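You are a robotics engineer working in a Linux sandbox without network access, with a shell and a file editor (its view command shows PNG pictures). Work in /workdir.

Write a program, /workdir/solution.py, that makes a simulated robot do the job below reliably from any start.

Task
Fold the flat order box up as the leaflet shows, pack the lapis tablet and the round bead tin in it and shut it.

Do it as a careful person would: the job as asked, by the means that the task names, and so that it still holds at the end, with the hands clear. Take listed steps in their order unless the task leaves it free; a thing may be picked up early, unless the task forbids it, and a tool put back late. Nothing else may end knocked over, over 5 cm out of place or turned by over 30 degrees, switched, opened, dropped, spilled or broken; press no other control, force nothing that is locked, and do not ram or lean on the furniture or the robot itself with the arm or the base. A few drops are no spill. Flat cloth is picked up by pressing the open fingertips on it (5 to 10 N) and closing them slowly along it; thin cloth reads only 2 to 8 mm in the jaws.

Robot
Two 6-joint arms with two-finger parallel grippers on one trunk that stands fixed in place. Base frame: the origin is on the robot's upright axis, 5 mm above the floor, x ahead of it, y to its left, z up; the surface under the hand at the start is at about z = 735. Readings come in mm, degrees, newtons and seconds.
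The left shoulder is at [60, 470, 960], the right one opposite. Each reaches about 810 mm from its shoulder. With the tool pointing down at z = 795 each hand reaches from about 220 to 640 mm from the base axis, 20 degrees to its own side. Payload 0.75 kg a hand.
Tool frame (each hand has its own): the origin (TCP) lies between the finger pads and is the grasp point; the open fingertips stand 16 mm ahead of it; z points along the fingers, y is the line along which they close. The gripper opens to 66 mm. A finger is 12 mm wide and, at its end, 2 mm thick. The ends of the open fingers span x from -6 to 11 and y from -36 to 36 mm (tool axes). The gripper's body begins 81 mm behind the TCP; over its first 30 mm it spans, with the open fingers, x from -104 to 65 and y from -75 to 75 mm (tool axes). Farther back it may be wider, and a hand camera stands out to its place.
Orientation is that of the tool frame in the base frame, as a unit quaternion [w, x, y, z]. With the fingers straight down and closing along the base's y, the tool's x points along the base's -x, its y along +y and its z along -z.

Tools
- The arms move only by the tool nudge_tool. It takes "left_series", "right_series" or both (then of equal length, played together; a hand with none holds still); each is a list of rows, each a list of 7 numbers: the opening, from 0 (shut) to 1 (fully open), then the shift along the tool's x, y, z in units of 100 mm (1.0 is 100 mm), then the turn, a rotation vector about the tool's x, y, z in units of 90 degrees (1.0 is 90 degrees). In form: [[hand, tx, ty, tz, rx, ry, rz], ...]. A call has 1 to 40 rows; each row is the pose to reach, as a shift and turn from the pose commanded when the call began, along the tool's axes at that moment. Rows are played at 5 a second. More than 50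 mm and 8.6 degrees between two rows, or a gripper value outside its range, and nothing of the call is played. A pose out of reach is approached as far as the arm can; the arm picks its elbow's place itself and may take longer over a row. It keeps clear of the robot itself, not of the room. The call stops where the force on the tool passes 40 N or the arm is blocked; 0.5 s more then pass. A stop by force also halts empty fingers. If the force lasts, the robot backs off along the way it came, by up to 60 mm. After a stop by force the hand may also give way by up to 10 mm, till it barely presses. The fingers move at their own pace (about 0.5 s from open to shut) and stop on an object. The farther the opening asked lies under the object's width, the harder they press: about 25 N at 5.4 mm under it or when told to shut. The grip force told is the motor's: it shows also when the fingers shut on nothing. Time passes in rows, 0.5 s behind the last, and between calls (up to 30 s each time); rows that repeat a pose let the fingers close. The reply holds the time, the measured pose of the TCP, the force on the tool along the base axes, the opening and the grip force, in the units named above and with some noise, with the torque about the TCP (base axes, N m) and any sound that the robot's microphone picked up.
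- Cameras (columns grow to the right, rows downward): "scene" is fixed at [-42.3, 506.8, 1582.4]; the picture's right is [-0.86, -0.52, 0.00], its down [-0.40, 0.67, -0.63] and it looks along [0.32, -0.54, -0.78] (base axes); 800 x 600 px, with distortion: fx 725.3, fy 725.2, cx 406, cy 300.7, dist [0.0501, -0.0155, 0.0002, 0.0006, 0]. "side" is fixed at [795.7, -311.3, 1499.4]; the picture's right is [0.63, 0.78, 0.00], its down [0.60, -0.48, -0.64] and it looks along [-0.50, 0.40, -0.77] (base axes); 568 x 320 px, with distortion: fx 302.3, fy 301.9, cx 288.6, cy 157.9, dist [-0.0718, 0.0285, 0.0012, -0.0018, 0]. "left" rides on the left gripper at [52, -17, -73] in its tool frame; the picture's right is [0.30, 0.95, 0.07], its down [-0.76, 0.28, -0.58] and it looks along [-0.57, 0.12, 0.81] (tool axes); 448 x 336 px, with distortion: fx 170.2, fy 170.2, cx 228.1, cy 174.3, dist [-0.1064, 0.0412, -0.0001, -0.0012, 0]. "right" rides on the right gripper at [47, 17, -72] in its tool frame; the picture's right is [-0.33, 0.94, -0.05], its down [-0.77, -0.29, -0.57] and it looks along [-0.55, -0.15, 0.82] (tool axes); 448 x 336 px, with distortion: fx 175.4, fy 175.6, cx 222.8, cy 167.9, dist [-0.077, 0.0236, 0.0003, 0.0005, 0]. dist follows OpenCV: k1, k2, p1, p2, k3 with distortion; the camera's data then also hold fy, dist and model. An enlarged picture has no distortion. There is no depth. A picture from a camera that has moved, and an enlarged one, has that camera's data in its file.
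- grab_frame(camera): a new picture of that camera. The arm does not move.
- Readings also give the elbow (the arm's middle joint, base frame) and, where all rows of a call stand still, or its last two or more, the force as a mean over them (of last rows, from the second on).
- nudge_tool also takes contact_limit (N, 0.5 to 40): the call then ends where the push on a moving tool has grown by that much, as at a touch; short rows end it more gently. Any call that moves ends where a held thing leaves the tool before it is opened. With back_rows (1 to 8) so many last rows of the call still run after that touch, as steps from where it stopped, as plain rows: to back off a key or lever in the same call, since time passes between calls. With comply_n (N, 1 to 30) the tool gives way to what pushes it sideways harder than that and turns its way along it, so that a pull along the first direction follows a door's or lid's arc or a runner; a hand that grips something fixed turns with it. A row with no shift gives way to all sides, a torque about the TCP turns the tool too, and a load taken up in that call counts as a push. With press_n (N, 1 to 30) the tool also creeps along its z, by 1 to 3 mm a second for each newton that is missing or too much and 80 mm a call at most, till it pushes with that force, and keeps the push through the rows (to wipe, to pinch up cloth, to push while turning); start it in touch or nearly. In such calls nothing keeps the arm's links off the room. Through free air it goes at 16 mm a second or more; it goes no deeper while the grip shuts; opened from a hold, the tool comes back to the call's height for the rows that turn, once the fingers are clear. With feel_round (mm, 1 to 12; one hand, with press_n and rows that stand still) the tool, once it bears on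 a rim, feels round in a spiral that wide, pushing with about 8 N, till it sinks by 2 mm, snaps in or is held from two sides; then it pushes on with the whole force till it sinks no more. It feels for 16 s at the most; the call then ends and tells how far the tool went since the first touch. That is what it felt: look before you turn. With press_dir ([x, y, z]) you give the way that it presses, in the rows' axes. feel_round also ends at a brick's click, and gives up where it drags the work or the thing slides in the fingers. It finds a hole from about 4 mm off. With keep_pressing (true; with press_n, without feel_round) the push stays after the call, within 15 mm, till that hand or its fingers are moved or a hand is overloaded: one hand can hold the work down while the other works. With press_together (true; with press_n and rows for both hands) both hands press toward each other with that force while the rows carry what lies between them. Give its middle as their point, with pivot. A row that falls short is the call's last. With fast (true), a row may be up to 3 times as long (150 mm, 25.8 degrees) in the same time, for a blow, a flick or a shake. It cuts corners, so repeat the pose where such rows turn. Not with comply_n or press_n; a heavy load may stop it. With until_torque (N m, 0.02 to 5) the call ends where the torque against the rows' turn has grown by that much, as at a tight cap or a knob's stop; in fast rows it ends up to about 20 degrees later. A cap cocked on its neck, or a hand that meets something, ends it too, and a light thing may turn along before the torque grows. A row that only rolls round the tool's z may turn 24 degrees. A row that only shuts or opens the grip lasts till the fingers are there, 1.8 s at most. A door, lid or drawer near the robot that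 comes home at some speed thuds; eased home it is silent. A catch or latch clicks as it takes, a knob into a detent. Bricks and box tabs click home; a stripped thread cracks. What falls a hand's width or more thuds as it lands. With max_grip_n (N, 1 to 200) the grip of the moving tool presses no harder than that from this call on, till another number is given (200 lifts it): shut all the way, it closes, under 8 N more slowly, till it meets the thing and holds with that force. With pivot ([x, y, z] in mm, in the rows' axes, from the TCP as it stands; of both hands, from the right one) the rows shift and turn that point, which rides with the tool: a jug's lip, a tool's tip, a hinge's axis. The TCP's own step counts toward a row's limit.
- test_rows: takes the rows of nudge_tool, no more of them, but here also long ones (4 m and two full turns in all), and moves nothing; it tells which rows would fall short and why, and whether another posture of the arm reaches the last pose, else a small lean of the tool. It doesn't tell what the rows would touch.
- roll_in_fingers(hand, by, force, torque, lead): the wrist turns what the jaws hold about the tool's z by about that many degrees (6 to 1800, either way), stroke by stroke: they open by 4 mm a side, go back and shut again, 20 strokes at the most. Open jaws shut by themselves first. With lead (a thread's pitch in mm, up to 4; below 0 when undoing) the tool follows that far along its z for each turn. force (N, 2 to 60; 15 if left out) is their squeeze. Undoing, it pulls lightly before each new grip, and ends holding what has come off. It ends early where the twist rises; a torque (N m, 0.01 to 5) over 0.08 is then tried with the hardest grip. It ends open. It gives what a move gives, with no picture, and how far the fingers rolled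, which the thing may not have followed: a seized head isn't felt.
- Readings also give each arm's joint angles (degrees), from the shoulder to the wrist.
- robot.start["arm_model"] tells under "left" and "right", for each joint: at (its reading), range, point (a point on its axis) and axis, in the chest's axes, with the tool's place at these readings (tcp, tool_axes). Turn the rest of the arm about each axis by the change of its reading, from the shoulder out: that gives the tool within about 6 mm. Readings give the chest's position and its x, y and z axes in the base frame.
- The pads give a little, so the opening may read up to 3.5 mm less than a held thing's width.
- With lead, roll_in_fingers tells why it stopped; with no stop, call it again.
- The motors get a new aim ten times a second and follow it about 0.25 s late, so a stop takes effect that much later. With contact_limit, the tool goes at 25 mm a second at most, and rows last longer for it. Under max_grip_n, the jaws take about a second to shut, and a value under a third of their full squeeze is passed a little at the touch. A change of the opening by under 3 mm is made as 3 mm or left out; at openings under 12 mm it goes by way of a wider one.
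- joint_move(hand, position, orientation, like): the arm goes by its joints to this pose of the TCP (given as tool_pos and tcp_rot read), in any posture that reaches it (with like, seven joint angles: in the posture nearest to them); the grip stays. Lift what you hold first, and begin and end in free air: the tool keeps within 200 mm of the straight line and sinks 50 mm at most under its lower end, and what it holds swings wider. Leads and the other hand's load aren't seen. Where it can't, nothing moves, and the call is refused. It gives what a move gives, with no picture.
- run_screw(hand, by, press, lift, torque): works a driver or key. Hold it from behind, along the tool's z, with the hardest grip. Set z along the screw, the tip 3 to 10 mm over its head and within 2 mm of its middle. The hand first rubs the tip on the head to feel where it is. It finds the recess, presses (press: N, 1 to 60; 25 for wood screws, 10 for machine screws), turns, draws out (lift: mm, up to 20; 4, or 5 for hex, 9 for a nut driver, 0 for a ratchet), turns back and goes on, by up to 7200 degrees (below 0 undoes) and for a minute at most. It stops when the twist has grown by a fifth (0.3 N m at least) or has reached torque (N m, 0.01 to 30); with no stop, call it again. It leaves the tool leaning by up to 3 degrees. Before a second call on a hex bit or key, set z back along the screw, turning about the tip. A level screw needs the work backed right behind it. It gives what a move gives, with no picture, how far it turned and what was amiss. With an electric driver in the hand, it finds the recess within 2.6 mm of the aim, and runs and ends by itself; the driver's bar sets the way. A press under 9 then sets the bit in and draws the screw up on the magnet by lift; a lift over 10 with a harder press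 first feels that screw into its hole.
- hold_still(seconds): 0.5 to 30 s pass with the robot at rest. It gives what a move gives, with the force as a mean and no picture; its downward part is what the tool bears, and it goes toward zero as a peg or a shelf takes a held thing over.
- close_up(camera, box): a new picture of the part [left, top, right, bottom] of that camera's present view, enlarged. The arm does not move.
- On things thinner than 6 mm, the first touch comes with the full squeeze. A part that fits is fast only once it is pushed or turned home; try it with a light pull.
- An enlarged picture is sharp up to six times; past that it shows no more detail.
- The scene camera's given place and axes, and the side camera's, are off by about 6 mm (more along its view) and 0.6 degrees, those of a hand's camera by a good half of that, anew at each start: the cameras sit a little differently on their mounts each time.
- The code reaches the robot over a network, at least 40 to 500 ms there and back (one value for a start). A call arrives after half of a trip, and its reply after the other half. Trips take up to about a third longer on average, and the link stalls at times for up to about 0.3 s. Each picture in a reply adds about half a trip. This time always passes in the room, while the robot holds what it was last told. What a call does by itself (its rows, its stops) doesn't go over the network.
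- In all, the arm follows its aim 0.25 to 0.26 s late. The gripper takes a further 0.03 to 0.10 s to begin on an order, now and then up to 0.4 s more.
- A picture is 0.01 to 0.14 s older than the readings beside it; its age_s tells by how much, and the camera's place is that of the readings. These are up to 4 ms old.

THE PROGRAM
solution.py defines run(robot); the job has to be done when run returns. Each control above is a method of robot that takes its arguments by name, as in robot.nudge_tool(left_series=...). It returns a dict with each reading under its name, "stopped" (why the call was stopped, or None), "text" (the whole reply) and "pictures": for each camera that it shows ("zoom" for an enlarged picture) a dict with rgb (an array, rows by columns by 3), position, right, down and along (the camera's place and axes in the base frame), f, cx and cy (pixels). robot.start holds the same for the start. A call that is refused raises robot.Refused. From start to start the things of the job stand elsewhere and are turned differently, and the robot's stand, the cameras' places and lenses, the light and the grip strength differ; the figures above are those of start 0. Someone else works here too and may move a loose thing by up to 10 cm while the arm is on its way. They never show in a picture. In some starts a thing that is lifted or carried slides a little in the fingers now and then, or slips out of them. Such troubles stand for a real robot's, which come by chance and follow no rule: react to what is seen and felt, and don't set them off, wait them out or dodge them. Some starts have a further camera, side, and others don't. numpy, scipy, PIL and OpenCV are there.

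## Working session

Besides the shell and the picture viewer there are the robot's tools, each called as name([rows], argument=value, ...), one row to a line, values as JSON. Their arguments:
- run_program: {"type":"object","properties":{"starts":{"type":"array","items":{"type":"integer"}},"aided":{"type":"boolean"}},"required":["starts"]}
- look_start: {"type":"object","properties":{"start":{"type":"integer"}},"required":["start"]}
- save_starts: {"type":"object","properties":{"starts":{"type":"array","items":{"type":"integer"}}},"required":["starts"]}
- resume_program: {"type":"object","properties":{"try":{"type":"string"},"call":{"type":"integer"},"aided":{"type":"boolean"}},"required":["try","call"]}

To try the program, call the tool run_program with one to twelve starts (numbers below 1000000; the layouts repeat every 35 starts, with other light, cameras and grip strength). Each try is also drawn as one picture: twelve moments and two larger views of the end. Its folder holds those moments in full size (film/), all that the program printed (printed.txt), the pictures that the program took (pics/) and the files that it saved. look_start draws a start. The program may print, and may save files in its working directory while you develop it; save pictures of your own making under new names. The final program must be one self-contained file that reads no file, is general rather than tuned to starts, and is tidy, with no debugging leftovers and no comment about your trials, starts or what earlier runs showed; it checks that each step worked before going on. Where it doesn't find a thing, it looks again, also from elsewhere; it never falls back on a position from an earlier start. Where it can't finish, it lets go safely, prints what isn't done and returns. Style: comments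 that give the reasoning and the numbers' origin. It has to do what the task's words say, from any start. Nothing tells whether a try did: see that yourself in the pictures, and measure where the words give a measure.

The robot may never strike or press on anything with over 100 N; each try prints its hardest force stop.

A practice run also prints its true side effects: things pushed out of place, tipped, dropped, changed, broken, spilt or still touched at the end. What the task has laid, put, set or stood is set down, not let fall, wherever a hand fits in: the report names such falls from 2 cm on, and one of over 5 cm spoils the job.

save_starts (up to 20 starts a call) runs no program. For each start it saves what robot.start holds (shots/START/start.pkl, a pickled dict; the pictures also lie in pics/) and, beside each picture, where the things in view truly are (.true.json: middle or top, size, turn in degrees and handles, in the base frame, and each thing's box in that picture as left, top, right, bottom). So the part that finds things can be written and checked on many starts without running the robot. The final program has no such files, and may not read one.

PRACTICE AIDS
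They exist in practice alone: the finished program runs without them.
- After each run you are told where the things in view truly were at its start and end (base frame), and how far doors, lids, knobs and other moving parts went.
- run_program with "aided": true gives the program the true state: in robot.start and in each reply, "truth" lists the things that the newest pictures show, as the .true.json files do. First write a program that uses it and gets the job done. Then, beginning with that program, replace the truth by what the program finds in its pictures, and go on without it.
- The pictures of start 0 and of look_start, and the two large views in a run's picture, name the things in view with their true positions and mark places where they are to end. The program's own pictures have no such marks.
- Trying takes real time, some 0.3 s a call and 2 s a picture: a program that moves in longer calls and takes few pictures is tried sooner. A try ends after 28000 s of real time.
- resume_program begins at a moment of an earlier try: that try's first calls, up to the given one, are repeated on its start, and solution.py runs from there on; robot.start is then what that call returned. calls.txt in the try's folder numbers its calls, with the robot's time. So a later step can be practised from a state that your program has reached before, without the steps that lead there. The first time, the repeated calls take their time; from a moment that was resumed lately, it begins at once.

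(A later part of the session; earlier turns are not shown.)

run_program(starts=[28,63,60,56,57,183,175,194], aided=true)

```text
start 28: the program ran to its end; ended at 1420 s after 859 calls; force stops 1, the hardest at 40 N; side effects: none; picture: runs/088_start28/film.png
truly, at the start (base frame, mm): flat order box middle [284.0, -236.0, 748.0], turned 140.0 degrees; lapis tablet middle [467.0, -78.0, 755.0], turned -8.0 degrees; flat order box inside top [283.0, -238.0, 749.0], turned 140.0 degrees; round bead tin middle [394.0, 7.0, 755.0], turned 79.0 degrees; order box leaflet middle [462.0, -532.0, 879.0], turned -130.0 degrees; flat order box left side middle [366.0, -303.0, 748.0], turned to -0.0 degrees (shut 90.0, open 0.0); flat order box left back ear middle [302.0, -381.0, 748.0], turned to 0.0 degrees (shut 90.0, open 0.0); flat order box left front ear middle [431.0, -224.0, 748.0], turned to -0.0 degrees (shut 90.0, open 0.0); flat order box back wall middle [220.0, -314.0, 748.0], turned to -0.0 degrees (shut 90.0, open 0.0); flat order box left lid wing middle [231.0, -451.0, 748.0], turned to 0.0 degrees (shut 90.0, open 0.0); flat order box front wall middle [348.0, -158.0, 748.0], turned to -0.0 degrees (shut 90.0, open 0.0); flat order box wall top middle [366.0, -137.0, 748.0], turned to -0.0 degrees (shut 90.0, open 0.0); flat order box lid middle [159.0, -388.0, 748.0], turned to 0.0 degrees (shut 90.0, open 0.0); flat order box inner wall middle [383.0, -117.0, 748.0], turned to 0.0 degrees (shut 90.0, open 0.0); flat order box right side middle [203.0, -169.0, 748.0], turned to -0.0 degrees (shut 90.0, open 0.0); flat order box right front ear middle [268.0, -90.0, 748.0], turned to -0.0 degrees (shut 90.0, open 0.0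)
truly, at the end (base frame, mm): flat order box middle [368.0, -11.0, 748.0], turned -179.0 degrees; lapis tablet middle [510.0, 228.0, 755.0], turned -113.0 degrees; flat order box inside top [368.0, -13.0, 750.0], turned -179.0 degrees; round bead tin middle [592.0, 123.0, 755.0], turned 50.0 degrees; flat order box lid flap middle [374.0, -298.0, 748.0], turned to 0.0 degrees (shut 90.0, open 0.0); flat order box right lid wing middle [277.0, -212.0, 748.0], turned to 0.9 degrees (shut 90.0, open 0.0); flat order box lid middle [372.0, -207.0, 748.0], turned to 0.0 degrees (shut 90.0, open 0.0); order box leaflet middle [462.0, -532.0, 879.0], turned -130.0 degrees; flat order box left lid wing middle [467.0, -208.0, 748.0], turned to 0.2 degrees (shut 90.0, open 0.0); flat order box inner wall middle [365.0, 118.0, 790.0], turned to 47.2 degrees (shut 90.0, open 0.0); flat order box wall top middle [366.0, 114.0, 764.0], turned to 23.0 degrees (shut 90.0, open 0.0); flat order box right back ear middle [302.0, -82.0, 781.0], turned to 98.2 degrees (shut 90.0, open 0.0); flat order box back wall middle [370.0, -112.0, 748.0], turned to -0.0 degrees (shut 90.0, open 0.0); flat order box front wall middle [366.0, 89.0, 755.0], turned to 16.6 degrees (shut 90.0, open 0.0); flat order box left back ear middle [427.0, -81.0, 775.0], turned to 93.6 degrees (shut 90.0, open 0.0); flat order box right front ear middle [301.0, 63.0, 782.0], turned to 85.9 degrees (shut 90.0, open 0.0)
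truly, parts that move: flat order box left side turns from 90 (shut) to 0 (open) degrees: -0 at the start, -0 to 139 on the way, 82.8 at the end; flat order box left back ear turns from 90 (shut) to 0 (open) degrees: 0 at the start, -9.3 to 172 on the way, 93.6 at the end; flat order box left front ear turns from 90 (shut) to 0 (open) degrees: -0 at the start, -9.3 to 165.6 on the way, 86.6 at the end; flat order box back wall turns from 90 (shut) to 0 (open) degrees: -0 at the start, -1.1 to 2.8 on the way, -0 at the end; flat order box left lid wing turns from 90 (shut) to 0 (open) degrees: 0 at the start, 0 to 0.2 on the way, 0.2 at the end; flat order box front wall turns from 90 (shut) to 0 (open) degrees: -0 at the start, -1.6 to 90.9 on the way, 16.6 at the end; flat order box wall top turns from 90 (shut) to 0 (open) degrees: -0 at the start, -0.4 to 83 on the way, 23 at the end; flat order box lid turns from 90 (shut) to 0 (open) degrees: 0 at the start, -0.2 to 0.6 on the way, 0 at the end

start 63: the program ran to its end; ended at 1210 s after 758 calls; force stops 2, the hardest at 40 N; side effects: none; picture: runs/088_start63/film.png
truly, at the start (base frame, mm): flat order box middle [284.0, -236.0, 748.0], turned 140.0 degrees; lapis tablet middle [467.0, -79.0, 755.0], turned -8.0 degrees; flat order box inside top [283.0, -238.0, 749.0], turned 140.0 degrees; round bead tin middle [394.0, 7.0, 755.0], turned 79.0 degrees; order box leaflet middle [462.0, -533.0, 879.0], turned -130.0 degrees; flat order box left back ear middle [301.0, -381.0, 748.0], turned to 0.0 degrees (shut 90.0, open 0.0); flat order box left side middle [365.0, -304.0, 748.0], turned to -0.0 degrees (shut 90.0, open 0.0); flat order box left lid wing middle [230.0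, -451.0, 748.0], turned to 0.0 degrees (shut 90.0, open 0.0); flat order box left front ear middle [431.0, -225.0, 748.0], turned to -0.0 degrees (shut 90.0, open 0.0); flat order box back wall middle [220.0, -314.0, 748.0], turned to -0.0 degrees (shut 90.0, open 0.0); flat order box lid middle [159.0, -388.0, 748.0], turned to 0.0 degrees (shut 90.0, open 0.0); flat order box front wall middle [348.0, -159.0, 748.0], turned to -0.0 degrees (shut 90.0, open 0.0); flat order box wall top middle [366.0, -138.0, 748.0], turned to -0.0 degrees (shut 90.0, open 0.0); flat order box inner wall middle [383.0, -117.0, 748.0], turned to 0.0 degrees (shut 90.0, open 0.0); flat order box right back ear middle [139.0, -246.0, 748.0], turned to 0.0 degrees (shut 90.0, open 0.0); flat order box right side middle [202.0, -169.0, 748.0], turned to -0.0 degrees (shut 90.0, open 0.0)
truly, at the end (base frame, mm): flat order box middle [398.0, 21.0, 748.0], turned -180.0 degrees; lapis tablet middle [507.0, 232.0, 755.0], turned -106.0 degrees; flat order box inside top [398.0, 19.0, 750.0], turned -180.0 degrees; round bead tin middle [593.0, 122.0, 755.0], turned 51.0 degrees; flat order box lid flap middle [399.0, -266.0, 748.0], turned to 0.0 degrees (shut 90.0, open 0.0); flat order box right lid wing middle [304.0, -179.0, 748.0], turned to 0.3 degrees (shut 90.0, open 0.0); flat order box lid middle [399.0, -175.0, 748.0], turned to 0.0 degrees (shut 90.0, open 0.0); flat order box inner wall middle [397.0, 148.0, 791.0], turned to 21.1 degrees (shut 90.0, open 0.0); order box leaflet middle [462.0, -533.0, 879.0], turned -130.0 degrees; flat order box wall top middle [397.0, 145.0, 764.0], turned to 51.3 degrees (shut 90.0, open 0.0); flat order box right front ear middle [334.0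, 96.0, 781.0], turned to 85.9 degrees (shut 90.0, open 0.0); flat order box left lid wing middle [494.0, -178.0, 748.0], turned to 0.1 degrees (shut 90.0, open 0.0); flat order box front wall middle [397.0, 121.0, 754.0], turned to 15.2 degrees (shut 90.0, open 0.0); flat order box right back ear middle [332.0, -50.0, 780.0], turned to 95.1 degrees (shut 90.0, open 0.0); flat order box back wall middle [398.0, -80.0, 748.0], turned to -0.0 degrees (shut 90.0, open 0.0); flat order box left front ear middle [452.0, 96.0, 775.0], turned to 87.9 degrees (shut 90.0, open 0.0)
truly, parts that move: flat order box left back ear turns from 90 (shut) to 0 (open) degrees: 0 at the start, -14.5 to 172 on the way, 93.5 at the end; flat order box left side turns from 90 (shut) to 0 (open) degrees: -0 at the start, -0 to 141.5 on the way, 83.8 at the end; flat order box left lid wing turns from 90 (shut) to 0 (open) degrees: 0 at the start, 0 to 0.1 on the way, 0.1 at the end; flat order box left front ear turns from 90 (shut) to 0 (open) degrees: -0 at the start, -14.5 to 166.4 on the way, 87.9 at the end; flat order box back wall turns from 90 (shut) to 0 (open) degrees: -0 at the start, -1 to 0.8 on the way, -0 at the end; flat order box lid turns from 90 (shut) to 0 (open) degrees: 0 at the start, -0.1 to 0.1 on the way, 0 at the end; flat order box front wall turns from 90 (shut) to 0 (open) degrees: -0 at the start, -1.5 to 90.9 on the way, 15.2 at the end; flat order box wall top turns from 90 (shut) to 0 (open) degrees: -0 at the start, -0.2 to 113.9 on the way, 51.3 at the end

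start 60: the program ran to its end; ended at 1041 s after 673 calls; force stops 0; side effects: none; picture: runs/088_start60/film.png
truly, at the start (base frame, mm): flat order box middle [416.0, -187.0, 747.0], turned -176.0 degrees; lapis tablet middle [444.0, 88.0, 753.0], turned 42.0 degrees; flat order box inside top [416.0, -188.0, 748.0], turned -176.0 degrees; round bead tin middle [317.0, 10.0, 755.0], turned -66.0 degrees; flat order box inner wall middle [404.0, -32.0, 747.0], turned to 0.0 degrees (shut 90.0, open 0.0); flat order box wall top middle [406.0, -59.0, 747.0], turned to -0.0 degrees (shut 90.0, open 0.0); flat order box right front ear middle [303.0, -92.0, 747.0], turned to -0.0 degrees (shut 90.0, open 0.0); flat order box front wall middle [408.0, -86.0, 747.0], turned to -0.0 degrees (shut 90.0, open 0.0); flat order box left front ear middle [514.0, -77.0, 747.0], turned to -0.0 degrees (shut 90.0, open 0.0); flat order box right side middle [310.0, -194.0, 747.0], turned to -0.0 degrees (shut 90.0, open 0.0); flat order box right back ear middle [318.0, -294.0, 747.0], turned to 0.0 degrees (shut 90.0, open 0.0); flat order box back wall middle [423.0, -287.0, 747.0], turned to -0.0 degrees (shut 90.0, open 0.0); flat order box left side middle [521.0, -179.0, 747.0], turned to -0.0 degrees (shut 90.0, open 0.0); flat order box right lid wing middle [335.0, -392.0, 747.0], turned to 0.0 degrees (shut 90.0, open 0.0); flat order box left back ear middle [528.0, -279.0, 747.0], turned to 0.0 degrees (shut 90.0, open 0.0); flat order box lid middle [430.0, -382.0, 747.0], turned to 0.0 degrees (shut 90.0, open 0.0)
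truly, at the end (base frame, mm): flat order box middle [363.0, 83.0, 747.0], turned -170.0 degrees; flat order box inside top [363.0, 82.0, 748.0], turned -170.0 degrees; flat order box wall top middle [350.0, 156.0, 795.0], turned to 93.8 degrees (shut 90.0, open 0.0); flat order box front wall middle [350.0, 159.0, 771.0], turned to 89.4 degrees (shut 90.0, open 0.0); flat order box inner wall middle [351.0, 152.0, 771.0], turned to 85.4 degrees (shut 90.0, open 0.0); flat order box lid middle [363.0, 79.0, 791.0], turned to 92.1 degrees (shut 90.0, open 0.0); flat order box left side middle [443.0, 97.0, 771.0], turned to 89.6 degrees (shut 90.0, open 0.0); flat order box right lid wing middle [287.0, 68.0, 773.0], turned to 87.8 degrees (shut 90.0, open 0.0); flat order box right side middle [282.0, 69.0, 771.0], turned to 89.6 degrees (shut 90.0, open 0.0); flat order box back wall middle [376.0, 8.0, 771.0], turned to 90.6 degrees (shut 90.0, open 0.0); flat order box right back ear middle [321.0, 3.0, 771.0], turned to 93.7 degrees (shut 90.0, open 0.0); order box leaflet middle [730.0, -313.0, 878.0], turned -85.0 degrees
truly, parts that move: flat order box inner wall turns from 90 (shut) to 0 (open) degrees: 0 at the start, 0 to 107.5 on the way, 85.4 at the end; flat order box wall top turns from 90 (shut) to 0 (open) degrees: -0 at the start, -0.2 to 97.5 on the way, 93.8 at the end; flat order box right front ear turns from 90 (shut) to 0 (open) degrees: -0 at the start, -12.7 to 164.5 on the way, 89.6 at the end; flat order box front wall turns from 90 (shut) to 0 (open) degrees: -0 at the start, -0 to 90.6 on the way, 89.4 at the end; flat order box left front ear turns from 90 (shut) to 0 (open) degrees: -0 at the start, -6.8 to 165.8 on the way, 89.6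 at the end; flat order box right side turns from 90 (shut) to 0 (open) degrees: -0 at the start, -0 to 140.6 on the way, 89.6 at the end; flat order box right back ear turns from 90 (shut) to 0 (open) degrees: 0 at the start, -12.7 to 168.2 on the way, 93.7 at the end; flat order box back wall turns from 90 (shut) to 0 (open) degrees: -0 at the start, -1.2 to 90.6 on the way, 90.6 at the end

start 56: the program ran to its end; ended at 104 s after 65 calls; force stops 0; side effects: none; picture: runs/088_start56/film.png
truly, at the start (base frame, mm): flat order box middle [426.0, -161.0, 749.0], turned -169.0 degrees; lapis tablet middle [359.0, 92.0, 756.0], turned 180.0 degrees; flat order box inside top [426.0, -163.0, 751.0], turned -169.0 degrees; round bead tin middle [609.0, -50.0, 757.0], turned -17.0 degrees; flat order box right back ear middle [341.0, -279.0, 749.0], turned to 0.0 degrees (shut 90.0, open 0.0); flat order box back wall middle [445.0, -260.0, 749.0], turned to -0.0 degrees (shut 90.0, open 0.0); flat order box right lid wing middle [369.0, -375.0, 749.0], turned to 0.0 degrees (shut 90.0, open 0.0); flat order box right side middle [322.0, -181.0, 749.0], turned to -0.0 degrees (shut 90.0, open 0.0); flat order box lid middle [462.0, -354.0, 749.0], turned to 0.0 degrees (shut 90.0, open 0.0); flat order box left back ear middle [548.0, -240.0, 749.0], turned to 0.0 degrees (shut 90.0, open 0.0); flat order box left lid wing middle [557.0, -339.0, 749.0], turned to 0.0 degrees (shut 90.0, open 0.0); flat order box lid flap middle [479.0, -443.0, 749.0], turned to 0.0 degrees (shut 90.0, open 0.0); flat order box left side middle [530.0, -142.0, 749.0], turned to -0.0 degrees (shut 90.0, open 0.0); flat order box right front ear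 middle [303.0, -80.0, 749.0], turned to -0.0 degrees (shut 90.0, open 0.0); flat order box front wall middle [407.0, -62.0, 749.0], turned to -0.0 degrees (shut 90.0, open 0.0); flat order box inner wall middle [397.0, -9.0, 749.0], turned to 0.0 degrees (shut 90.0, open 0.0)
truly, at the end (base frame, mm): flat order box middle [426.0, -161.0, 749.0], turned -169.0 degrees; lapis tablet middle [359.0, 92.0, 756.0], turned 180.0 degrees; flat order box inside top [426.0, -163.0, 751.0], turned -169.0 degrees; round bead tin middle [692.0, -57.0, 757.0], turned -15.0 degrees; flat order box right lid wing middle [369.0, -375.0, 749.0], turned to 0.0 degrees (shut 90.0, open 0.0); flat order box right back ear middle [341.0, -279.0, 749.0], turned to 0.0 degrees (shut 90.0, open 0.0); flat order box lid middle [462.0, -354.0, 749.0], turned to 0.0 degrees (shut 90.0, open 0.0); flat order box back wall middle [445.0, -260.0, 749.0], turned to -0.0 degrees (shut 90.0, open 0.0); flat order box right side middle [322.0, -181.0, 749.0], turned to -0.0 degrees (shut 90.0, open 0.0); flat order box lid flap middle [479.0, -443.0, 749.0], turned to 0.0 degrees (shut 90.0, open 0.0); flat order box left lid wing middle [557.0, -339.0, 749.0], turned to 0.0 degrees (shut 90.0, open 0.0); flat order box left back ear middle [548.0, -240.0, 749.0], turned to 0.0 degrees (shut 90.0, open 0.0); flat order box right front ear middle [303.0, -80.0, 749.0], turned to -0.0 degrees (shut 90.0, open 0.0); flat order box left side middle [530.0, -142.0, 749.0], turned to -0.0 degrees (shut 90.0, open 0.0); flat order box front wall middle [407.0, -62.0, 749.0], turned to -0.0 degrees (shut 90.0, open 0.0); flat order box wall top middle [402.0, -35.0, 749.0], turned to -0.0 degrees (shut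 90.0, open 0.0)
truly, parts that move: flat order box right back ear turns from 90 (shut) to 0 (open) degrees: 0 at the start, 0 to 0 on the way, 0 at the end; flat order box back wall turns from 90 (shut) to 0 (open) degrees: -0 at the start, -0 to -0 on the way, -0 at the end; flat order box right lid wing turns from 90 (shut) to 0 (open) degrees: 0 at the start, 0 to 0 on the way, 0 at the end; flat order box right side turns from 90 (shut) to 0 (open) degrees: -0 at the start, -0 to -0 on the way, -0 at the end; flat order box lid turns from 90 (shut) to 0 (open) degrees: 0 at the start, 0 to 0 on the way, 0 at the end; flat order box left back ear turns from 90 (shut) to 0 (open) degrees: 0 at the start, 0 to 0 on the way, 0 at the end; flat order box left lid wing turns from 90 (shut) to 0 (open) degrees: 0 at the start, 0 to 0 on the way, 0 at the end; flat order box lid flap turns from 90 (shut) to 0 (open) degrees: 0 at the start, 0 to 0 on the way, 0 at the end

start 57: the program ran to its end; ended at 1116 s after 739 calls; force stops 0; side effects: none; picture: runs/088_start57/film.png
truly, at the start (base frame, mm): flat order box middle [358.0, -9.0, 732.0], turned -162.0 degrees; lapis tablet middle [365.0, 224.0, 739.0], turned 65.0 degrees; flat order box inside top [358.0, -11.0, 733.0], turned -162.0 degrees; round bead tin middle [536.0, 193.0, 740.0], turned 164.0 degrees; flat order box back wall middle [389.0, -105.0, 732.0], turned to -0.0 degrees (shut 90.0, open 0.0); flat order box right side middle [257.0, -42.0, 732.0], turned to -0.0 degrees (shut 90.0, open 0.0); flat order box right back ear middle [289.0, -137.0, 732.0], turned to 0.0 degrees (shut 90.0, open 0.0); flat order box left side middle [458.0, 24.0, 732.0],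 turned to -0.0 degrees (shut 90.0, open 0.0); flat order box left back ear middle [489.0, -72.0, 732.0], turned to 0.0 degrees (shut 90.0, open 0.0); flat order box front wall middle [326.0, 86.0, 732.0], turned to -0.0 degrees (shut 90.0, open 0.0); flat order box lid middle [419.0, -196.0, 732.0], turned to 0.0 degrees (shut 90.0, open 0.0); flat order box right front ear middle [225.0, 55.0, 732.0], turned to -0.0 degrees (shut 90.0, open 0.0); flat order box wall top middle [318.0, 112.0, 732.0], turned to -0.0 degrees (shut 90.0, open 0.0); flat order box right lid wing middle [329.0, -228.0, 732.0], turned to 0.0 degrees (shut 90.0, open 0.0); flat order box left front ear middle [426.0, 121.0, 732.0], turned to -0.0 degrees (shut 90.0, open 0.0); flat order box left lid wing middle [510.0, -169.0, 732.0], turned to 0.0 degrees (shut 90.0, open 0.0)
truly, at the end (base frame, mm): flat order box middle [379.0, 89.0, 732.0], turned -170.0 degrees; lapis tablet middle [352.0, 78.0, 742.0], turned -79.0 degrees; flat order box inside top [379.0, 87.0, 733.0], turned -170.0 degrees; round bead tin middle [414.0, 90.0, 743.0], turned 115.0 degrees; flat order box wall top middle [366.0, 161.0, 780.0], turned to 91.2 degrees (shut 90.0, open 0.0); flat order box front wall middle [365.0, 164.0, 756.0], turned to 89.4 degrees (shut 90.0, open 0.0); flat order box inner wall middle [367.0, 157.0, 756.0], turned to 87.9 degrees (shut 90.0, open 0.0); flat order box lid flap middle [367.0, 154.0, 756.0], turned to 89.0 degrees (shut 90.0, open 0.0); flat order box left front ear middle [418.0, 170.0, 756.0], turned to 89.6 degrees (shut 90.0, open 0.0); flat order box lid middle [379.0, 84.0, 778.0], turned to 91.4 degrees (shut 90.0, open 0.0); flat order box right lid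 wing middle [303.0, 73.0, 759.0], turned to 87.7 degrees (shut 90.0, open 0.0); flat order box right side middle [298.0, 74.0, 756.0], turned to 89.5 degrees (shut 90.0, open 0.0); flat order box left lid wing middle [456.0, 100.0, 759.0], turned to 87.7 degrees (shut 90.0, open 0.0); flat order box left side middle [459.0, 103.0, 756.0], turned to 89.5 degrees (shut 90.0, open 0.0); flat order box right back ear middle [337.0, 9.0, 756.0], turned to 93.8 degrees (shut 90.0, open 0.0); flat order box back wall middle [392.0, 14.0, 756.0], turned to 90.6 degrees (shut 90.0, open 0.0)
truly, parts that move: flat order box back wall turns from 90 (shut) to 0 (open) degrees: -0 at the start, -1.1 to 90.7 on the way, 90.6 at the end; flat order box right side turns from 90 (shut) to 0 (open) degrees: -0 at the start, -0 to 140.5 on the way, 89.5 at the end; flat order box right back ear turns from 90 (shut) to 0 (open) degrees: 0 at the start, -12.4 to 172 on the way, 93.8 at the end; flat order box left side turns from 90 (shut) to 0 (open) degrees: -0 at the start, -0 to 134.5 on the way, 89.5 at the end; flat order box left back ear turns from 90 (shut) to 0 (open) degrees: 0 at the start, -0.7 to 172 on the way, 93.1 at the end; flat order box front wall turns from 90 (shut) to 0 (open) degrees: -0 at the start, -0 to 90.6 on the way, 89.4 at the end; flat order box lid turns from 90 (shut) to 0 (open) degrees: 0 at the start, -3.2 to 91.4 on the way, 91.4 at the end; flat order box right front ear turns from 90 (shut) to 0 (open) degrees: -0 at the start, -12.5 to 164.1 on the way, 89.6 at the end

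start 183: the program ran to its end; ended at 1342 s after 806 calls; force stops 1, the hardest at 40 N; side effects: none; picture: runs/088_start183/film.png
truly, at the start (base frame, mm): flat order box middle [305.0, -256.0, 740.0], turned 176.0 degrees; lapis tablet middle [366.0, 41.0, 747.0], turned -147.0 degrees; flat order box inside top [305.0, -258.0, 742.0], turned 176.0 degrees; round bead tin middle [520.0, 28.0, 748.0], turned 175.0 degrees; flat order box back wall middle [298.0, -357.0, 740.0], turned to -0.0 degrees (shut 90.0, open 0.0); flat order box left back ear middle [403.0, -363.0, 740.0], turned to 0.0 degrees (shut 90.0, open 0.0); flat order box right back ear middle [193.0, -349.0, 740.0], turned to 0.0 degrees (shut 90.0, open 0.0); flat order box lid middle [292.0, -452.0, 740.0], turned to 0.0 degrees (shut 90.0, open 0.0); order box leaflet middle [531.0, -321.0, 872.0], turned -97.0 degrees; flat order box left side middle [410.0, -263.0, 740.0], turned to -0.0 degrees (shut 90.0, open 0.0); flat order box right side middle [199.0, -249.0, 740.0], turned to -0.0 degrees (shut 90.0, open 0.0); flat order box left lid wing middle [387.0, -462.0, 740.0], turned to 0.0 degrees (shut 90.0, open 0.0); flat order box right lid wing middle [196.0, -449.0, 740.0], turned to 0.0 degrees (shut 90.0, open 0.0); flat order box front wall middle [312.0, -156.0, 740.0], turned to -0.0 degrees (shut 90.0, open 0.0); flat order box lid flap middle [285.0, -543.0, 740.0], turned to 0.0 degrees (shut 90.0, open 0.0); flat order box left front ear middle [417.0, -161.0, 740.0], turned to -0.0 degrees (shut 90.0, open 0.0)
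truly, at the end (base frame, mm): flat order box middle [334.0, 85.0, 740.0], turned 170.0 degrees; lapis tablet middle [304.0, 87.0, 750.0], turned -99.0 degrees; flat order box inside top [334.0, 83.0, 742.0], turned 170.0 degrees; round bead tin middle [368.0, 73.0, 751.0], turned 15.0 degrees; flat order box wall top middle [347.0, 157.0, 788.0], turned to 92.7 degrees (shut 90.0, open 0.0); order box leaflet middle [531.0, -321.0, 872.0], turned -97.0 degrees; flat order box front wall middle [348.0, 160.0, 765.0], turned to 89.4 degrees (shut 90.0, open 0.0); flat order box inner wall middle [347.0, 153.0, 765.0], turned to 86.5 degrees (shut 90.0, open 0.0); flat order box lid flap middle [346.0, 150.0, 762.0], turned to 88.2 degrees (shut 90.0, open 0.0); flat order box left front ear middle [399.0, 147.0, 765.0], turned to 89.6 degrees (shut 90.0, open 0.0); flat order box lid middle [333.0, 80.0, 785.0], turned to 92.0 degrees (shut 90.0, open 0.0); flat order box right side middle [254.0, 99.0, 765.0], turned to 89.6 degrees (shut 90.0, open 0.0); flat order box right lid wing middle [257.0, 96.0, 767.0], turned to 87.8 degrees (shut 90.0, open 0.0); flat order box left lid wing middle [410.0, 68.0, 767.0], turned to 87.8 degrees (shut 90.0, open 0.0); flat order box left side middle [414.0, 70.0, 765.0], turned to 90.0 degrees (shut 90.0, open 0.0); flat order box right back ear middle [267.0, 24.0, 765.0], turned to 93.7 degrees (shut 90.0, open 0.0)
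truly, parts that move: flat order box back wall turns from 90 (shut) to 0 (open) degrees: -0 at the start, -1.2 to 90.7 on the way, 90.6 at the end; flat order box left back ear turns from 90 (shut) to 0 (open) degrees: 0 at the start, -21.1 to 172 on the way, 101.8 at the end; flat order box right back ear turns from 90 (shut) to 0 (open) degrees: 0 at the start, -14 to 172 on the way, 93.7 at the end; flat order box lid turns from 90 (shut) to 0 (open) degrees: 0 at the start, -3.2 to 92 on the way, 92 at the end; flat order box left side turns from 90 (shut) to 0 (open) degrees: -0 at the start, -0 to 143.7 on the way, 90 at the end; flat order box right side turns from 90 (shut) to 0 (open) degrees: -0 at the start, -0 to 141.2 on the way, 89.6 at the end; flat order box left lid wing turns from 90 (shut) to 0 (open) degrees: 0 at the start, 0 to 111.7 on the way, 87.8 at the end; flat order box right lid wing turns from 90 (shut) to 0 (open) degrees: 0 at the start, 0 to 107.9 on the way, 87.8 at the end

start 175: the program ran to its end; ended at 1146 s after 720 calls; force stops 0; side effects: none; picture: runs/088_start175/film.png
truly, at the start (base frame, mm): flat order box middle [316.0, 20.0, 737.0], turned 159.0 degrees; lapis tablet middle [358.0, 354.0, 744.0], turned 100.0 degrees; flat order box inside top [316.0, 18.0, 738.0], turned 159.0 degrees; round bead tin middle [243.0, 249.0, 745.0], turned 59.0 degrees; flat order box back wall middle [280.0, -74.0, 737.0], turned to -0.0 degrees (shut 90.0, open 0.0); flat order box right side middle [218.0, 58.0, 737.0], turned to 0.0 degrees (shut 90.0, open 0.0); flat order box right back ear middle [182.0, -35.0, 737.0], turned to 0.0 degrees (shut 90.0, open 0.0); flat order box left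 side middle [415.0, -19.0, 737.0], turned to -0.0 degrees (shut 90.0, open 0.0); flat order box front wall middle [353.0, 114.0, 737.0], turned to -0.0 degrees (shut 90.0, open 0.0); flat order box left back ear middle [378.0, -112.0, 737.0], turned to 0.0 degrees (shut 90.0, open 0.0); flat order box right front ear middle [255.0, 154.0, 737.0], turned to -0.0 degrees (shut 90.0, open 0.0); flat order box wall top middle [363.0, 139.0, 737.0], turned to -0.0 degrees (shut 90.0, open 0.0); flat order box lid middle [245.0, -163.0, 737.0], turned to 0.0 degrees (shut 90.0, open 0.0); flat order box left front ear middle [452.0, 77.0, 737.0], turned to -0.0 degrees (shut 90.0, open 0.0); flat order box right lid wing middle [155.0, -131.0, 737.0], turned to 0.0 degrees (shut 90.0, open 0.0); flat order box inner wall middle [373.0, 164.0, 737.0], turned to 0.0 degrees (shut 90.0, open 0.0)
truly, at the end (base frame, mm): flat order box middle [357.0, 103.0, 737.0], turned -169.0 degrees; lapis tablet middle [331.0, 91.0, 747.0], turned -78.0 degrees; round bead tin middle [394.0, 107.0, 748.0], turned -109.0 degrees; flat order box wall top middle [343.0, 176.0, 784.0], turned to 92.6 degrees (shut 90.0, open 0.0); flat order box front wall middle [343.0, 179.0, 761.0], turned to 89.4 degrees (shut 90.0, open 0.0); flat order box inner wall middle [344.0, 172.0, 761.0], turned to 86.5 degrees (shut 90.0, open 0.0); flat order box left front ear middle [395.0, 185.0, 761.0], turned to 89.6 degrees (shut 90.0, open 0.0); flat order box lid flap middle [345.0, 169.0, 758.0], turned to 88.2 degrees (shut 90.0, open 0.0); flat order box right front ear middle [292.0, 166.0, 761.0], turned to 89.6 degrees (shut 90.0, open 0.0); flat order box lid middle [357.0, 99.0, 781.0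], turned to 92.0 degrees (shut 90.0, open 0.0); flat order box left lid wing middle [433.0, 115.0, 763.0], turned to 87.8 degrees (shut 90.0, open 0.0); flat order box left side middle [437.0, 118.0, 761.0], turned to 89.6 degrees (shut 90.0, open 0.0); flat order box right lid wing middle [281.0, 87.0, 763.0], turned to 87.8 degrees (shut 90.0, open 0.0); flat order box right side middle [276.0, 88.0, 761.0], turned to 89.7 degrees (shut 90.0, open 0.0); flat order box left back ear middle [424.0, 43.0, 761.0], turned to 93.2 degrees (shut 90.0, open 0.0); flat order box back wall middle [371.0, 28.0, 761.0], turned to 90.6 degrees (shut 90.0, open 0.0)
truly, parts that move: flat order box back wall turns from 90 (shut) to 0 (open) degrees: -0 at the start, -1.2 to 90.7 on the way, 90.6 at the end; flat order box right side turns from 90 (shut) to 0 (open) degrees: 0 at the start, 0 to 143.1 on the way, 89.7 at the end; flat order box right back ear turns from 90 (shut) to 0 (open) degrees: 0 at the start, -19.6 to 172 on the way, 96.1 at the end; flat order box left side turns from 90 (shut) to 0 (open) degrees: -0 at the start, -0 to 145.3 on the way, 89.6 at the end; flat order box front wall turns from 90 (shut) to 0 (open) degrees: -0 at the start, -0 to 90.5 on the way, 89.4 at the end; flat order box left back ear turns from 90 (shut) to 0 (open) degrees: 0 at the start, -25.5 to 172 on the way, 93.2 at the end; flat order box right front ear turns from 90 (shut) to 0 (open) degrees: -0 at the start, -19.6 to 163.3 on the way, 89.6 at the end; flat order box wall top turns from 90 (shut) to 0 (open) degrees: -0 at the start, -0 to 97.3 on the way, 92.6 at the end

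start 194: the program ran to its end; ended at 789 s after 610 calls; force stops 1, the hardest at 40 N; side effects: none; picture: runs/088_start194/film.png
truly, at the start (base frame, mm): flat order box middle [390.0, -166.0, 732.0], turned -177.0 degrees; lapis tablet middle [496.0, 13.0, 740.0], turned 144.0 degrees; flat order box inside top [390.0, -168.0, 734.0], turned -177.0 degrees; round bead tin middle [283.0, 75.0, 740.0], turned -143.0 degrees; flat order box lid middle [401.0, -362.0, 732.0], turned to 0.0 degrees (shut 90.0, open 0.0); flat order box back wall middle [396.0, -267.0, 732.0], turned to -0.0 degrees (shut 90.0, open 0.0); flat order box left lid wing middle [497.0, -359.0, 732.0], turned to 0.0 degrees (shut 90.0, open 0.0); flat order box left back ear middle [501.0, -260.0, 732.0], turned to 0.0 degrees (shut 90.0, open 0.0); flat order box lid flap middle [407.0, -453.0, 732.0], turned to 0.0 degrees (shut 90.0, open 0.0); flat order box right lid wing middle [307.0, -371.0, 732.0], turned to 0.0 degrees (shut 90.0, open 0.0); flat order box right back ear middle [290.0, -273.0, 732.0], turned to 0.0 degrees (shut 90.0, open 0.0); flat order box left side middle [495.0, -160.0, 732.0], turned to -0.0 degrees (shut 90.0, open 0.0); order box leaflet middle [695.0, -332.0, 863.0], turned -89.0 degrees; flat order box right side middle [284.0, -173.0, 732.0], turned to -0.0 degrees (shut 90.0, open 0.0); flat order box front wall middle [384.0, -66.0, 732.0], turned to -0.0 degrees (shut 90.0, open 0.0); flat order box left front ear middle [489.0, -58.0, 732.0], turned to -0.0 degrees (shut 90.0, open 0.0)
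truly, at the end (base frame, mm): flat order box middle [395.0, 113.0, 732.0], turned 180.0 degrees; lapis tablet middle [286.0, 295.0, 740.0], turned -149.0 degrees; flat order box inside top [395.0, 112.0, 734.0], turned 180.0 degrees; round bead tin middle [392.0, 303.0, 740.0], turned -143.0 degrees; flat order box wall top middle [395.0, 187.0, 780.0], turned to 93.7 degrees (shut 90.0, open 0.0); flat order box front wall middle [395.0, 190.0, 756.0], turned to 89.4 degrees (shut 90.0, open 0.0); flat order box inner wall middle [395.0, 183.0, 756.0], turned to 85.5 degrees (shut 90.0, open 0.0); flat order box lid flap middle [394.0, -146.0, 797.0], turned to 85.3 degrees (shut 90.0, open 0.0); flat order box left front ear middle [448.0, 187.0, 757.0], turned to 89.6 degrees (shut 90.0, open 0.0); flat order box right side middle [313.0, 114.0, 756.0], turned to 89.7 degrees (shut 90.0, open 0.0); flat order box right lid wing middle [305.0, -79.0, 775.0], turned to 50.2 degrees (shut 90.0, open 0.0); flat order box lid middle [394.0, -79.0, 761.0], turned to -0.1 degrees (shut 90.0, open 0.0); flat order box left side middle [477.0, 113.0, 756.0], turned to 89.6 degrees (shut 90.0, open 0.0); flat order box right back ear middle [340.0, 43.0, 756.0], turned to 95.1 degrees (shut 90.0, open 0.0); flat order box left lid wing middle [481.0, -79.0, 776.0], turned to 55.7 degrees (shut 90.0, open 0.0); flat order box left back ear middle [450.0, 45.0, 756.0], turned to 101.1 degrees (shut 90.0, open 0.0)
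truly, parts that move: flat order box lid turns from 90 (shut) to 0 (open) degrees: 0 at the start, -3.2 to 11.5 on the way, -0.1 at the end; flat order box back wall turns from 90 (shut) to 0 (open) degrees: -0 at the start, -1 to 82.8 on the way, 13.7 at the end; flat order box left lid wing turns from 90 (shut) to 0 (open) degrees: 0 at the start, 0 to 112.6 on the way, 55.7 at the end; flat order box left back ear turns from 90 (shut) to 0 (open) degrees: 0 at the start, -8.2 to 172 on the way, 101.1 at the end; flat order box lid flap turns from 90 (shut) to 0 (open) degrees: 0 at the start, 0 to 147.4 on the way, 85.3 at the end; flat order box right lid wing turns from 90 (shut) to 0 (open) degrees: 0 at the start, 0 to 102.5 on the way, 50.2 at the end; flat order box right back ear turns from 90 (shut) to 0 (open) degrees: 0 at the start, -7.9 to 172 on the way, 95.1 at the end; flat order box left side turns from 90 (shut) to 0 (open) degrees: -0 at the start, -0 to 138.5 on the way, 89.6 at the end
```

```bash
cd /workdir && for s in 28 63 56 194 183; do echo "== $s"; cat runs/088_start$s/printed.txt | cut -c1-160 | tail -12; done; for s in 56 194; do cat runs/088_start$s/out.txt | tail -25 | cut -c1-170; done
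```

```text
== 28
== 63
== 56
== 194
== 183
40 survey: cal[-1 1 0]z-1 tab[-2 2]0 tin[3 4] True0f0f1101211112 cal[-2 0 0]z1 tab[-2 1]0 tin[3 5] 
65 TROUBLE the right hand has no way through: no tin rake tin[-395 200] no tin tin[2 5] 
end 104 s cpu 22
483 Lw: Lid0 Lw56 to[406 112]-0 m58/56 
517 Rw: Rw50 m50/50 e3
548 look err [286.9 -383.8 5.1]
551 Fl: Bk12 Fl85 m80/85 e479
packing: the left hand has no way through
565 look err [286.9 -388 5 ]
565 packing FAILED: e483
packing: the left hand has no way through
574 look err [287 -387.9 5 ]
574 packing FAILED: e483
packing: the left hand has no way through
583 look err [287 -387.9 5 ]
583 packing FAILED: e483
packing: the left hand has no way through
592 look err [287 -387.9 5 ]
592 packing FAILED: e483
packing: the left hand has no way through
601 look err [287 -387.9 5 ]
601 packing FAILED: e483
packing: the left hand has no way through
610 look err [287 -387.9 5 ]
610 packing FAILED: e483
packing: the left hand has no way through
610 TROUBLE the packing does not come right: 
end 788 s cpu 72
```

```bash
cd /workdir && for s in 28 63 183; do echo "== $s"; cat runs/088_start$s/out.txt | cut -c1-150 | tail -32; done; cat src/dev2.py
```

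```text
== 28
270 Rb: Rb99 m100/99 
304 Lb: Lb94 m94/94 
339 Rf: Rf88 m86/88 
373 Lf: Lf87 m87/87 
435 F FAILED: Rs67 Rf86 !F90/0,T80/-0,I100/-0 
front wall: not in place yet
441 F FAILED: 
 # 468 stopped in row 10 (left hand): the force on the tool passed its limit at 40 N (the readings are from after the stop); the commande
front wall: a hand was stopped
479 F FAILED: Rs84 Rf89 F52 T47 I7 
 # 514 stopped in row 14 (left hand): the held thing left the tool; the commanded pose is now the measured one
 # 516 stopped in row 5 (left hand): the held thing left the tool; the commanded pose is now the measured one
 # 529 stopped in row 6 (left hand): the held thing left the tool; the commanded pose is now the measured one
 # 536 stopped in row 10 (left hand): the held thing left the tool; the commanded pose is now the measured one
546 F FAILED: T37 I-14 to[413 10]-0 !T80/25,I100/-19 !I50/-14 
front wall: not in place yet
552 F FAILED: !I50/-14 
 # 607 stopped in row 10 (left hand): the held thing left the tool; the commanded pose is now the measured one
618 F FAILED: Rs67 !I50/-14 !I50/-14 to[416 9]-1 !I50/-14 !I50/-14 !T80/30,I100/-16 !I50/-14 
front wall: not in place yet
624 F FAILED: !I50/-14 
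685 F FAILED: !I50/-14 !I50/-14 to[407 -10]-3 !Rs87/65,I50/-14 !I50/-14 !Rs90/66,T80/30,I100/-16 !I50/-14 
front wall: not in place yet
691 F FAILED: !I50/-14 
797 F FAILED: Rs81 Ls75 Rf86 Lf72 F13 T26 I51 !Rs89/66,I50/-14 !I50/-14 to[399 -25]-6 !Rs89/65,I50/-14 !I50/-14 to[392 -23]-5 !Rs88/65,I50/-14 !I49/-1
front wall: not in place yet
803 F FAILED: !T52/26 
 # 825 stopped in row 3 (left hand): the held thing left the tool; the commanded pose is now the measured one
859 F FAILED: Rs65 Ls83 Lf87 F17 T23 I47 !T52/26 !T52/26 !F90/16,T80/23,I100/47 !T52/23 e4
front wall: not in place yet
859 TROUBLE the front wall does not come right: 
end 1418 s cpu 83
== 63
41 survey: cal[8 -5 -1]z0 tab[0 1]8 tin[1 1] True0f0f1101111102 cal[8 -5 -1]z2 tab[0 1]8 tin[1 1] 
112 -: tin[-1 2] tin[0 4] tab[2 2]1 rake tab[1 1]1 tab[2 3]1 rake tab[2 4]-3 tab[-2 4]1 
174 Ls: Ls84 to[297 -184]-39 False0f0f1101111102 m87/84 
239 Rs: Rs84 to[380 -47]-11 to[417 8]-0 m84/84 
275 Rb: Rb96 m99/96 
309 Lb: Lb94 m98/94 
338 Rf: Rf88 m86/88 
368 Lf: Lf88 m80/88 
431 F FAILED: Rs68 Rf84 !F90/-0,T80/0,I100/-0 e3
front wall: not in place yet
437 F FAILED: 
 # 461 stopped in row 10 (left hand): the force on the tool passed its limit at 40 N (the readings are from after the stop); the commande
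front wall: a hand was stopped
472 F FAILED: Rs84 Rf88 F52 T46 I24 !T-0/46,I0/24 
 # 493 stopped in row 10 (left hand): the force on the tool passed its limit at 40 N (the readings are from after the stop); the commande
front wall: a hand was stopped
504 F FAILED: T52 !T-0/46,I-0/24 !T-0/46,I-0/24 !F80/50,T-0/52,I-0/24 
572 F FAILED: Rs68 Rf83 F16 !F80/50,T-0/52,I-0/24 !F79/50,T-0/52,I-0/24 to[398 12]0 !F79/50,T-0/52,I-0/24 !F79/50,T-0/52,I-0/24 !F90/16,T80/52,I100/22
front wall: not in place yet
578 F FAILED: !I50/22 
637 F FAILED: I21 !I50/22 !I50/22 !F90/15,T80/51,I100/21 !I50/21 
front wall: not in place yet
643 F FAILED: !I50/21 
697 F FAILED: !Rs90/68,I50/21 !I50/21 !F90/15,T80/51,I100/21 !I50/21 
front wall: not in place yet
703 F FAILED: !I50/21 
758 F FAILED: !Rs90/68,I50/21 !I50/21 !F90/15,T80/51,I100/21 !I50/21 
front wall: not in place yet
758 TROUBLE the front wall does not come right: 
end 1208 s cpu 73
== 183
46 survey: cal[-4 2 0]z-1 tab[0 1]3 tin[1 1] True0f0f1110011011 cal[0 1 0]z-1 tab[0 1]3 tin[1 1] 
92 -: tin[2 2] tin[-1 3] tab[1 3]-1 tab[-1 6]-1 
208 Ls: Ls85 Lf-8 Lb-8 to[303 -148]-6 to[308 -30]-8 to[309 9]-10 to[308 16]-10 True0f0f21101110111122111111 cal[1 1 0]z-0 m87/85 
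299 Rs: Rs84 to[374 13]-25 to[385 12]-27 to[392 12]-28 to[397 11]-30 m84/84 
328 Rb: Rb94 m98/94 
 # 373 stopped in row 7 (left hand): the force on the tool passed its limit at 40 N (the readings are from after the stop); the commanded
far back ear: a hand was stopped
387 Lb: Ls78 Lb102 to[370 31]-20 m110/102 
413 Rf: Rf89 m87/89 
441 Lf: Lf86 m86/86 
 # 505 heard: click, click
516 F: Rs90 Ls90 Lf90 F89 T93 I86 to[353 50]-11 
550 Bk: Bk9 Lid-3 m32/30,0/0 
597 Lw: Lid0 Lw56 to[377 111]-20 m58/56 
645 Rw: Rw54 to[375 151]-1 m57/54 e3
672 Fl: Bk13 Fl87 m92/87 e4
752 packing: to[343 83]-4 tab[-1 4]-1 tab[0 1]2 tin[-1 3] tin[0 4] tab[0 2]-2 tin[0 4] 
804 Lid: Bk91 Lid92 Rw88 Lw88 m88/87,88/87 
end 1342 s cpu 92
import sys,traceback,io,zlib,base64,time
LONG={n.replace('right','near').replace('left','far').replace('lid wing','wing').replace('lid flap','flap'):k for n,k in SHORT.items()}
TRUE={'tablet':'lapis tablet','tin':'round bead tin'}
G=globals(); CFG=dict(fix=1,film=(),until=None,state=None,tries=3,extra=None)
class Pk(pickle.Pickler):
    def persistent_id(s,o):
        if isinstance(o,Spy): return 'robot'
        if isinstance(o,Room) and s.light: return 'none'
        if getattr(o,'__name__','')=='g': return 'none'
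        if isinstance(o,type) and G.get(o.__name__) is o: return o.__name__
        if isinstance(o,np.ndarray) and o.ndim==3 and o.shape[0]>20 and o.shape[2]==3: return 'none'
def dumps(o): f=io.BytesIO(); p=Pk(f); p.light=isinstance(o[0],str); p.dump(o); return zlib.compress(f.getvalue())
def loads(b,robot=None):
    u=pickle.Unpickler(io.BytesIO(zlib.decompress(b))); u.persistent_load=lambda k:robot if k=='robot' else G.get(k); return u.load()
def I(v): return np.round(v).astype(int)
class Dev:
    def __init__(s,robot):
        s.r=r=Spy(robot); s.rec=[]; s.C=np.eye(4); s.aided='truth' in robot.start or CFG['state']; s.old={}; s.errs=[]
        dv=Eyes.develop
        def develop(e,name,p): v=dv(e,name,p); v.n=r.n; v.k=sum(len(e['pics']) for e in r.log[1:]); s.views.append(v); return v
        Eyes.develop=develop; s.views=[]
        if CFG['state']:
            b,places,s.C,r.T,r.n,r.cams=loads(base64.b64decode(CFG['state']),r); b.__dict__={k:v for k,v in b.__dict__.items() if v is not None}; b.eyes.room=b.room; j=Job(b); places=places[:-2]+places[-1:] if CFG.get('drop') else places; j.todo=j.todo[-len(places):]; j.places=dict(zip(j.todo,places)); CFG.get('replan') and j.plan()
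        else: j=Job(Bench(r)); r.cams=cams_of(r.start)
        s.j=j; s.b=b=j.bench
        def wrap_(o,name,after,before=None):
            f=getattr(o,name)
            def g(*a,**k):
                k0=len(s.views); prior=b.box
                if before: before(*a)
                try: res=f(*a,**k)
                except Trouble as e:
                    if name!='look' or not(s.aided and CFG['fix']): s.rec.append(dumps((name,(),s.views[k0:],prior,None,dict(r.T),r.seen,s.C))) if name=='look' else 0; raise
                    print('LOOK FAILED'); res=None
                if name in('look','measure','spot_near'): s.rec.append(dumps((name,[x for x in a if not isinstance(x,Arm)]+list(k.values()),s.views[k0:],prior,s.truth() if s.aided else None,dict(r.T),r.seen,s.C)))
                out=after(res,*a)
                if name!='survey': del s.views[k0:]
                return res if out is None else out
            setattr(o,name,g)
        def look(res,*a):
            if not s.aided: return
            t=s.truth(); e=between(t.frame,b.box.frame)[[0,1,5]]; s.errs.append(max(norm(e[:2]),abs(e[2])*2))
            if s.errs[-1]>5:
                print(r.n,'look err',e)
                if CFG['fix'] and s.errs[-1]>7: b.know(b.box.put(t.frame))
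            bad={n:v for n,v in t.angles.items() if n!='floor' and LONG[n] in r.seen and abs(v-b.box.angles[n])>22}
            if bad:
                s.note+=' !'+','.join(f'{LONG[n]}{b.box.angles[n]:.0f}/{v:.0f}' for n,v in bad.items())
                if CFG['fix']>1: b.expect(bad)
        def measure(res,folds,*a):
            if not s.aided: s.note+=' m'+','.join(f'{v:.0f}' for v in res); return
            folds=folds[0]; t=[s.truth().angles[n] for n in folds]; s.note+=' m'+','.join(f'{v:.0f}/{w:.0f}' for v,w in zip(res,t))
            if len(t)==1 and abs(res[0]-t[0])>8 and CFG['fix']: b.expect(dict(zip(folds,t))); return t
        def spot(res,name,*a):
            if s.aided and TRUE[name] in r.T: t=r.T[TRUE[name]]; s.note+=f" {name[:3]}{I(res.frame[:2,3]-apply(s.C,t['centre'])[:2])}"+(f"{wrap(2*(heading(res.frame[:,0])-t['yaw']))/2:.0f}" if name=='tablet' else '') if res else f' no {name}'
        def adopt(res):
            if s.aided: T=r.frame(b.room.table); s.C=b.box.frame@inv(T); s.note+=f" cal{I(between(T,b.box.frame)[[0,1,5]])}z{b.room.table-r.T['B']['foot_top_z'][0]:.0f}"
        def cal(res): C=b.calibration; s.note+=f" {res}"+''.join(str(min(9,int(abs(C.misses(x)).max())))+('f' if x.lie is None else '') for x in C.sightings)
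        def chart(res,views): s.rec.append(dumps(('chart',(),views,b.box,None,dict(r.T),r.seen,s.C)))
        def moved(res,frame): s.note+=f' to{I(b.box.frame[:2,3])}{heading(b.box.frame[:,0]):.0f}'
        def stroke(res,strokes,*a):
            if r.n>CFG.get('stop',1e9): raise KeyboardInterrupt
            if j.todo[0].name in CFG['film'] and len(strokes)>=CFG.get('hands',1) and r.n>CFG.get('begin',0): r.seen=set(); r.zoom(apply(b.box.frame,CFG.get('focus',(0,0,30))),CFG.get('size',380),CFG.get('cam','scene')); r.grab_frame(camera='side' if 'side' in r.cams else 'left'); t=s.truth(); print(' ',r.n,s.changes(),I(between(b.box.frame,t.frame)[[0,1,5]]),*[f"|{a.name[0]}{(inv(t.frame)@a.tip@pose([0,CFG.get('finger',0)*a.width/2,0]))[:3,3].round(CFG.get('dec',0))} e{I(b.box.frame[:3,:3].T@(a.tip-a.goal)[:3,3])} w{a.width:.0f} F{I(a.force)}" for a in strokes])
        def fresh(*a): r.seen=set()
        s.note=''
        wrap_(b,'look',look,fresh); wrap_(b,'measure',measure); wrap_(b,'spot',spot); wrap_(b,'spot_near',lambda *a:None); wrap_(b,'adopt_calibration',adopt,fresh); wrap_(b,'calibrate',cal); wrap_(b,'chart',chart)
        wrap_(b,'slide',moved); wrap_(b,'shift',moved); wrap_(b,'together',stroke); wrap_(b,'draw_near',lambda *a:setattr(s,'note',s.note+' rake'))
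        if CFG.get('split'):
            tg=b.together
            def g(st,speed=60,rest=0):
                n=max(map(len,st.values())); k=CFG['split'] if len(st)>=CFG.get('hands',1) and r.n>=CFG.get('begin',0) else 99
                for i in range(0,n,k): tg({a:x[i:i+k] for a,x in st.items()},speed,rest*(i+k>=n))
            b.together=g
        wrap_(b,'survey',lambda res:s.line('survey'))
        def save(w):
            if s.note: s.line('-')
            if w.name==CFG['until']: raise KeyboardInterrupt
            b.arms.call('hold_still',seconds=.5)
            open(f"st_{w.name.replace(' ','_')}_{r.n}.b64",'wb').write(base64.b64encode(dumps((b,[j.places[x] for x in j.todo],s.C,r.T,r.n,r.cams))))
        wrap_(j,'finish',lambda *a:None,save)
        for w in j.todo: wrap_(w,'check',lambda res,*a,w=w:s.line(LONG.get(w.name,w.name)+('' if res else ' FAILED')))
    def truth(s): return Box(s.C@s.r.frame(s.b.room.table),{'floor':0,**{n:s.r.T[k]['now'] for n,k in LONG.items()}})
    def changes(s):
        if not s.aided: return ''
        a={k:s.r.T[k]['now'] for k in LONG.values()}; o=' '.join(f'{k}{v:.0f}' for k,v in a.items() if abs(v-s.old.get(k,0))>CFG.get('eps',2.5)); s.old.update({k:v for k,v in a.items() if abs(v-s.old.get(k,0))>CFG.get('eps',2.5)}); return o
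    def line(s,t): print(s.r.n,t+':',s.changes(),s.note,f'e{max(s.errs):.0f}' if s.errs and max(s.errs)>2.5 else ''); s.note=''; s.errs=[]
def run(robot):
    d=Dev(robot); j=d.j
    try:
        if CFG['extra']: CFG['extra'](d,j,d.b)
        elif CFG['state']:
            while j.todo: j.finish(j.todo[0]); j.todo.pop(0)
        else: j.do()
    except KeyboardInterrupt: pass
    except Trouble as e: d.line('TROUBLE '+str(e))
    except Exception: d.line('EXC'); print(*[l for l in traceback.format_exc().split('\n') if '^^' not in l and 'res=f' not in l and 'in g' not in l][-7:],sep='\n')
    finally: print('end',round(d.r.t),'s cpu',round(time.process_time())); d.r.save(); pickle.dump((d.rec,sum(len(e['pics']) for e in d.r.log[1:])),open('rec.pkl','wb'))
```

```bash
cd /workdir && export OMP_NUM_THREADS=1 OPENBLAS_NUM_THREADS=1 && sed -n 20,60p rec.py; cat lg.py; python3 rec.py 088_start194 540 549 4 330
```

```text
def sheet(ims,cols):
    h=max(i.shape[0] for i in ims); w=max(i.shape[1] for i in ims); h=min(h,w); ims=[np.pad(i[:h],((0,h-i[:h].shape[0]),(0,w-i.shape[1]),(0,0))) for i in ims]; ims+=[ims[0]*0]*(-len(ims)%cols)
    cv2.imwrite('tmp/m.jpg',np.vstack([np.hstack(ims[i:i+cols]) for i in range(0,len(ims),cols)]))
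if __name__=='__main__':
    a=sys.argv; sheet([draw(v,[t or p] if len(a)>6 else [],int(a[5])) for k,_,V,p,t,*_ in records(a[1],None,int(a[2]),int(a[3])) for v in V],int(a[4]))
import pickle,sys,glob,numpy as np
d=sorted(glob.glob('runs/'+sys.argv[1]+'*'))[-1]
for e in pickle.load(open(d+'/log.pkl','rb')):
    if int(sys.argv[2])<=e['n']<=int(sys.argv[3]) and 'left_tool_pos' in e: print(e['n'],round(e['time_s']),*[f"{h[0]}{np.round(e[h+'_tool_pos']).astype(int).tolist()}F{np.round(e[h+'_wrist_force']).astype(int).tolist()}w{e[h+'_grip_width']:.0f}".replace(' ','') for h in('left','right') if len(sys.argv)<5 or h[0] in sys.argv[4]])
```

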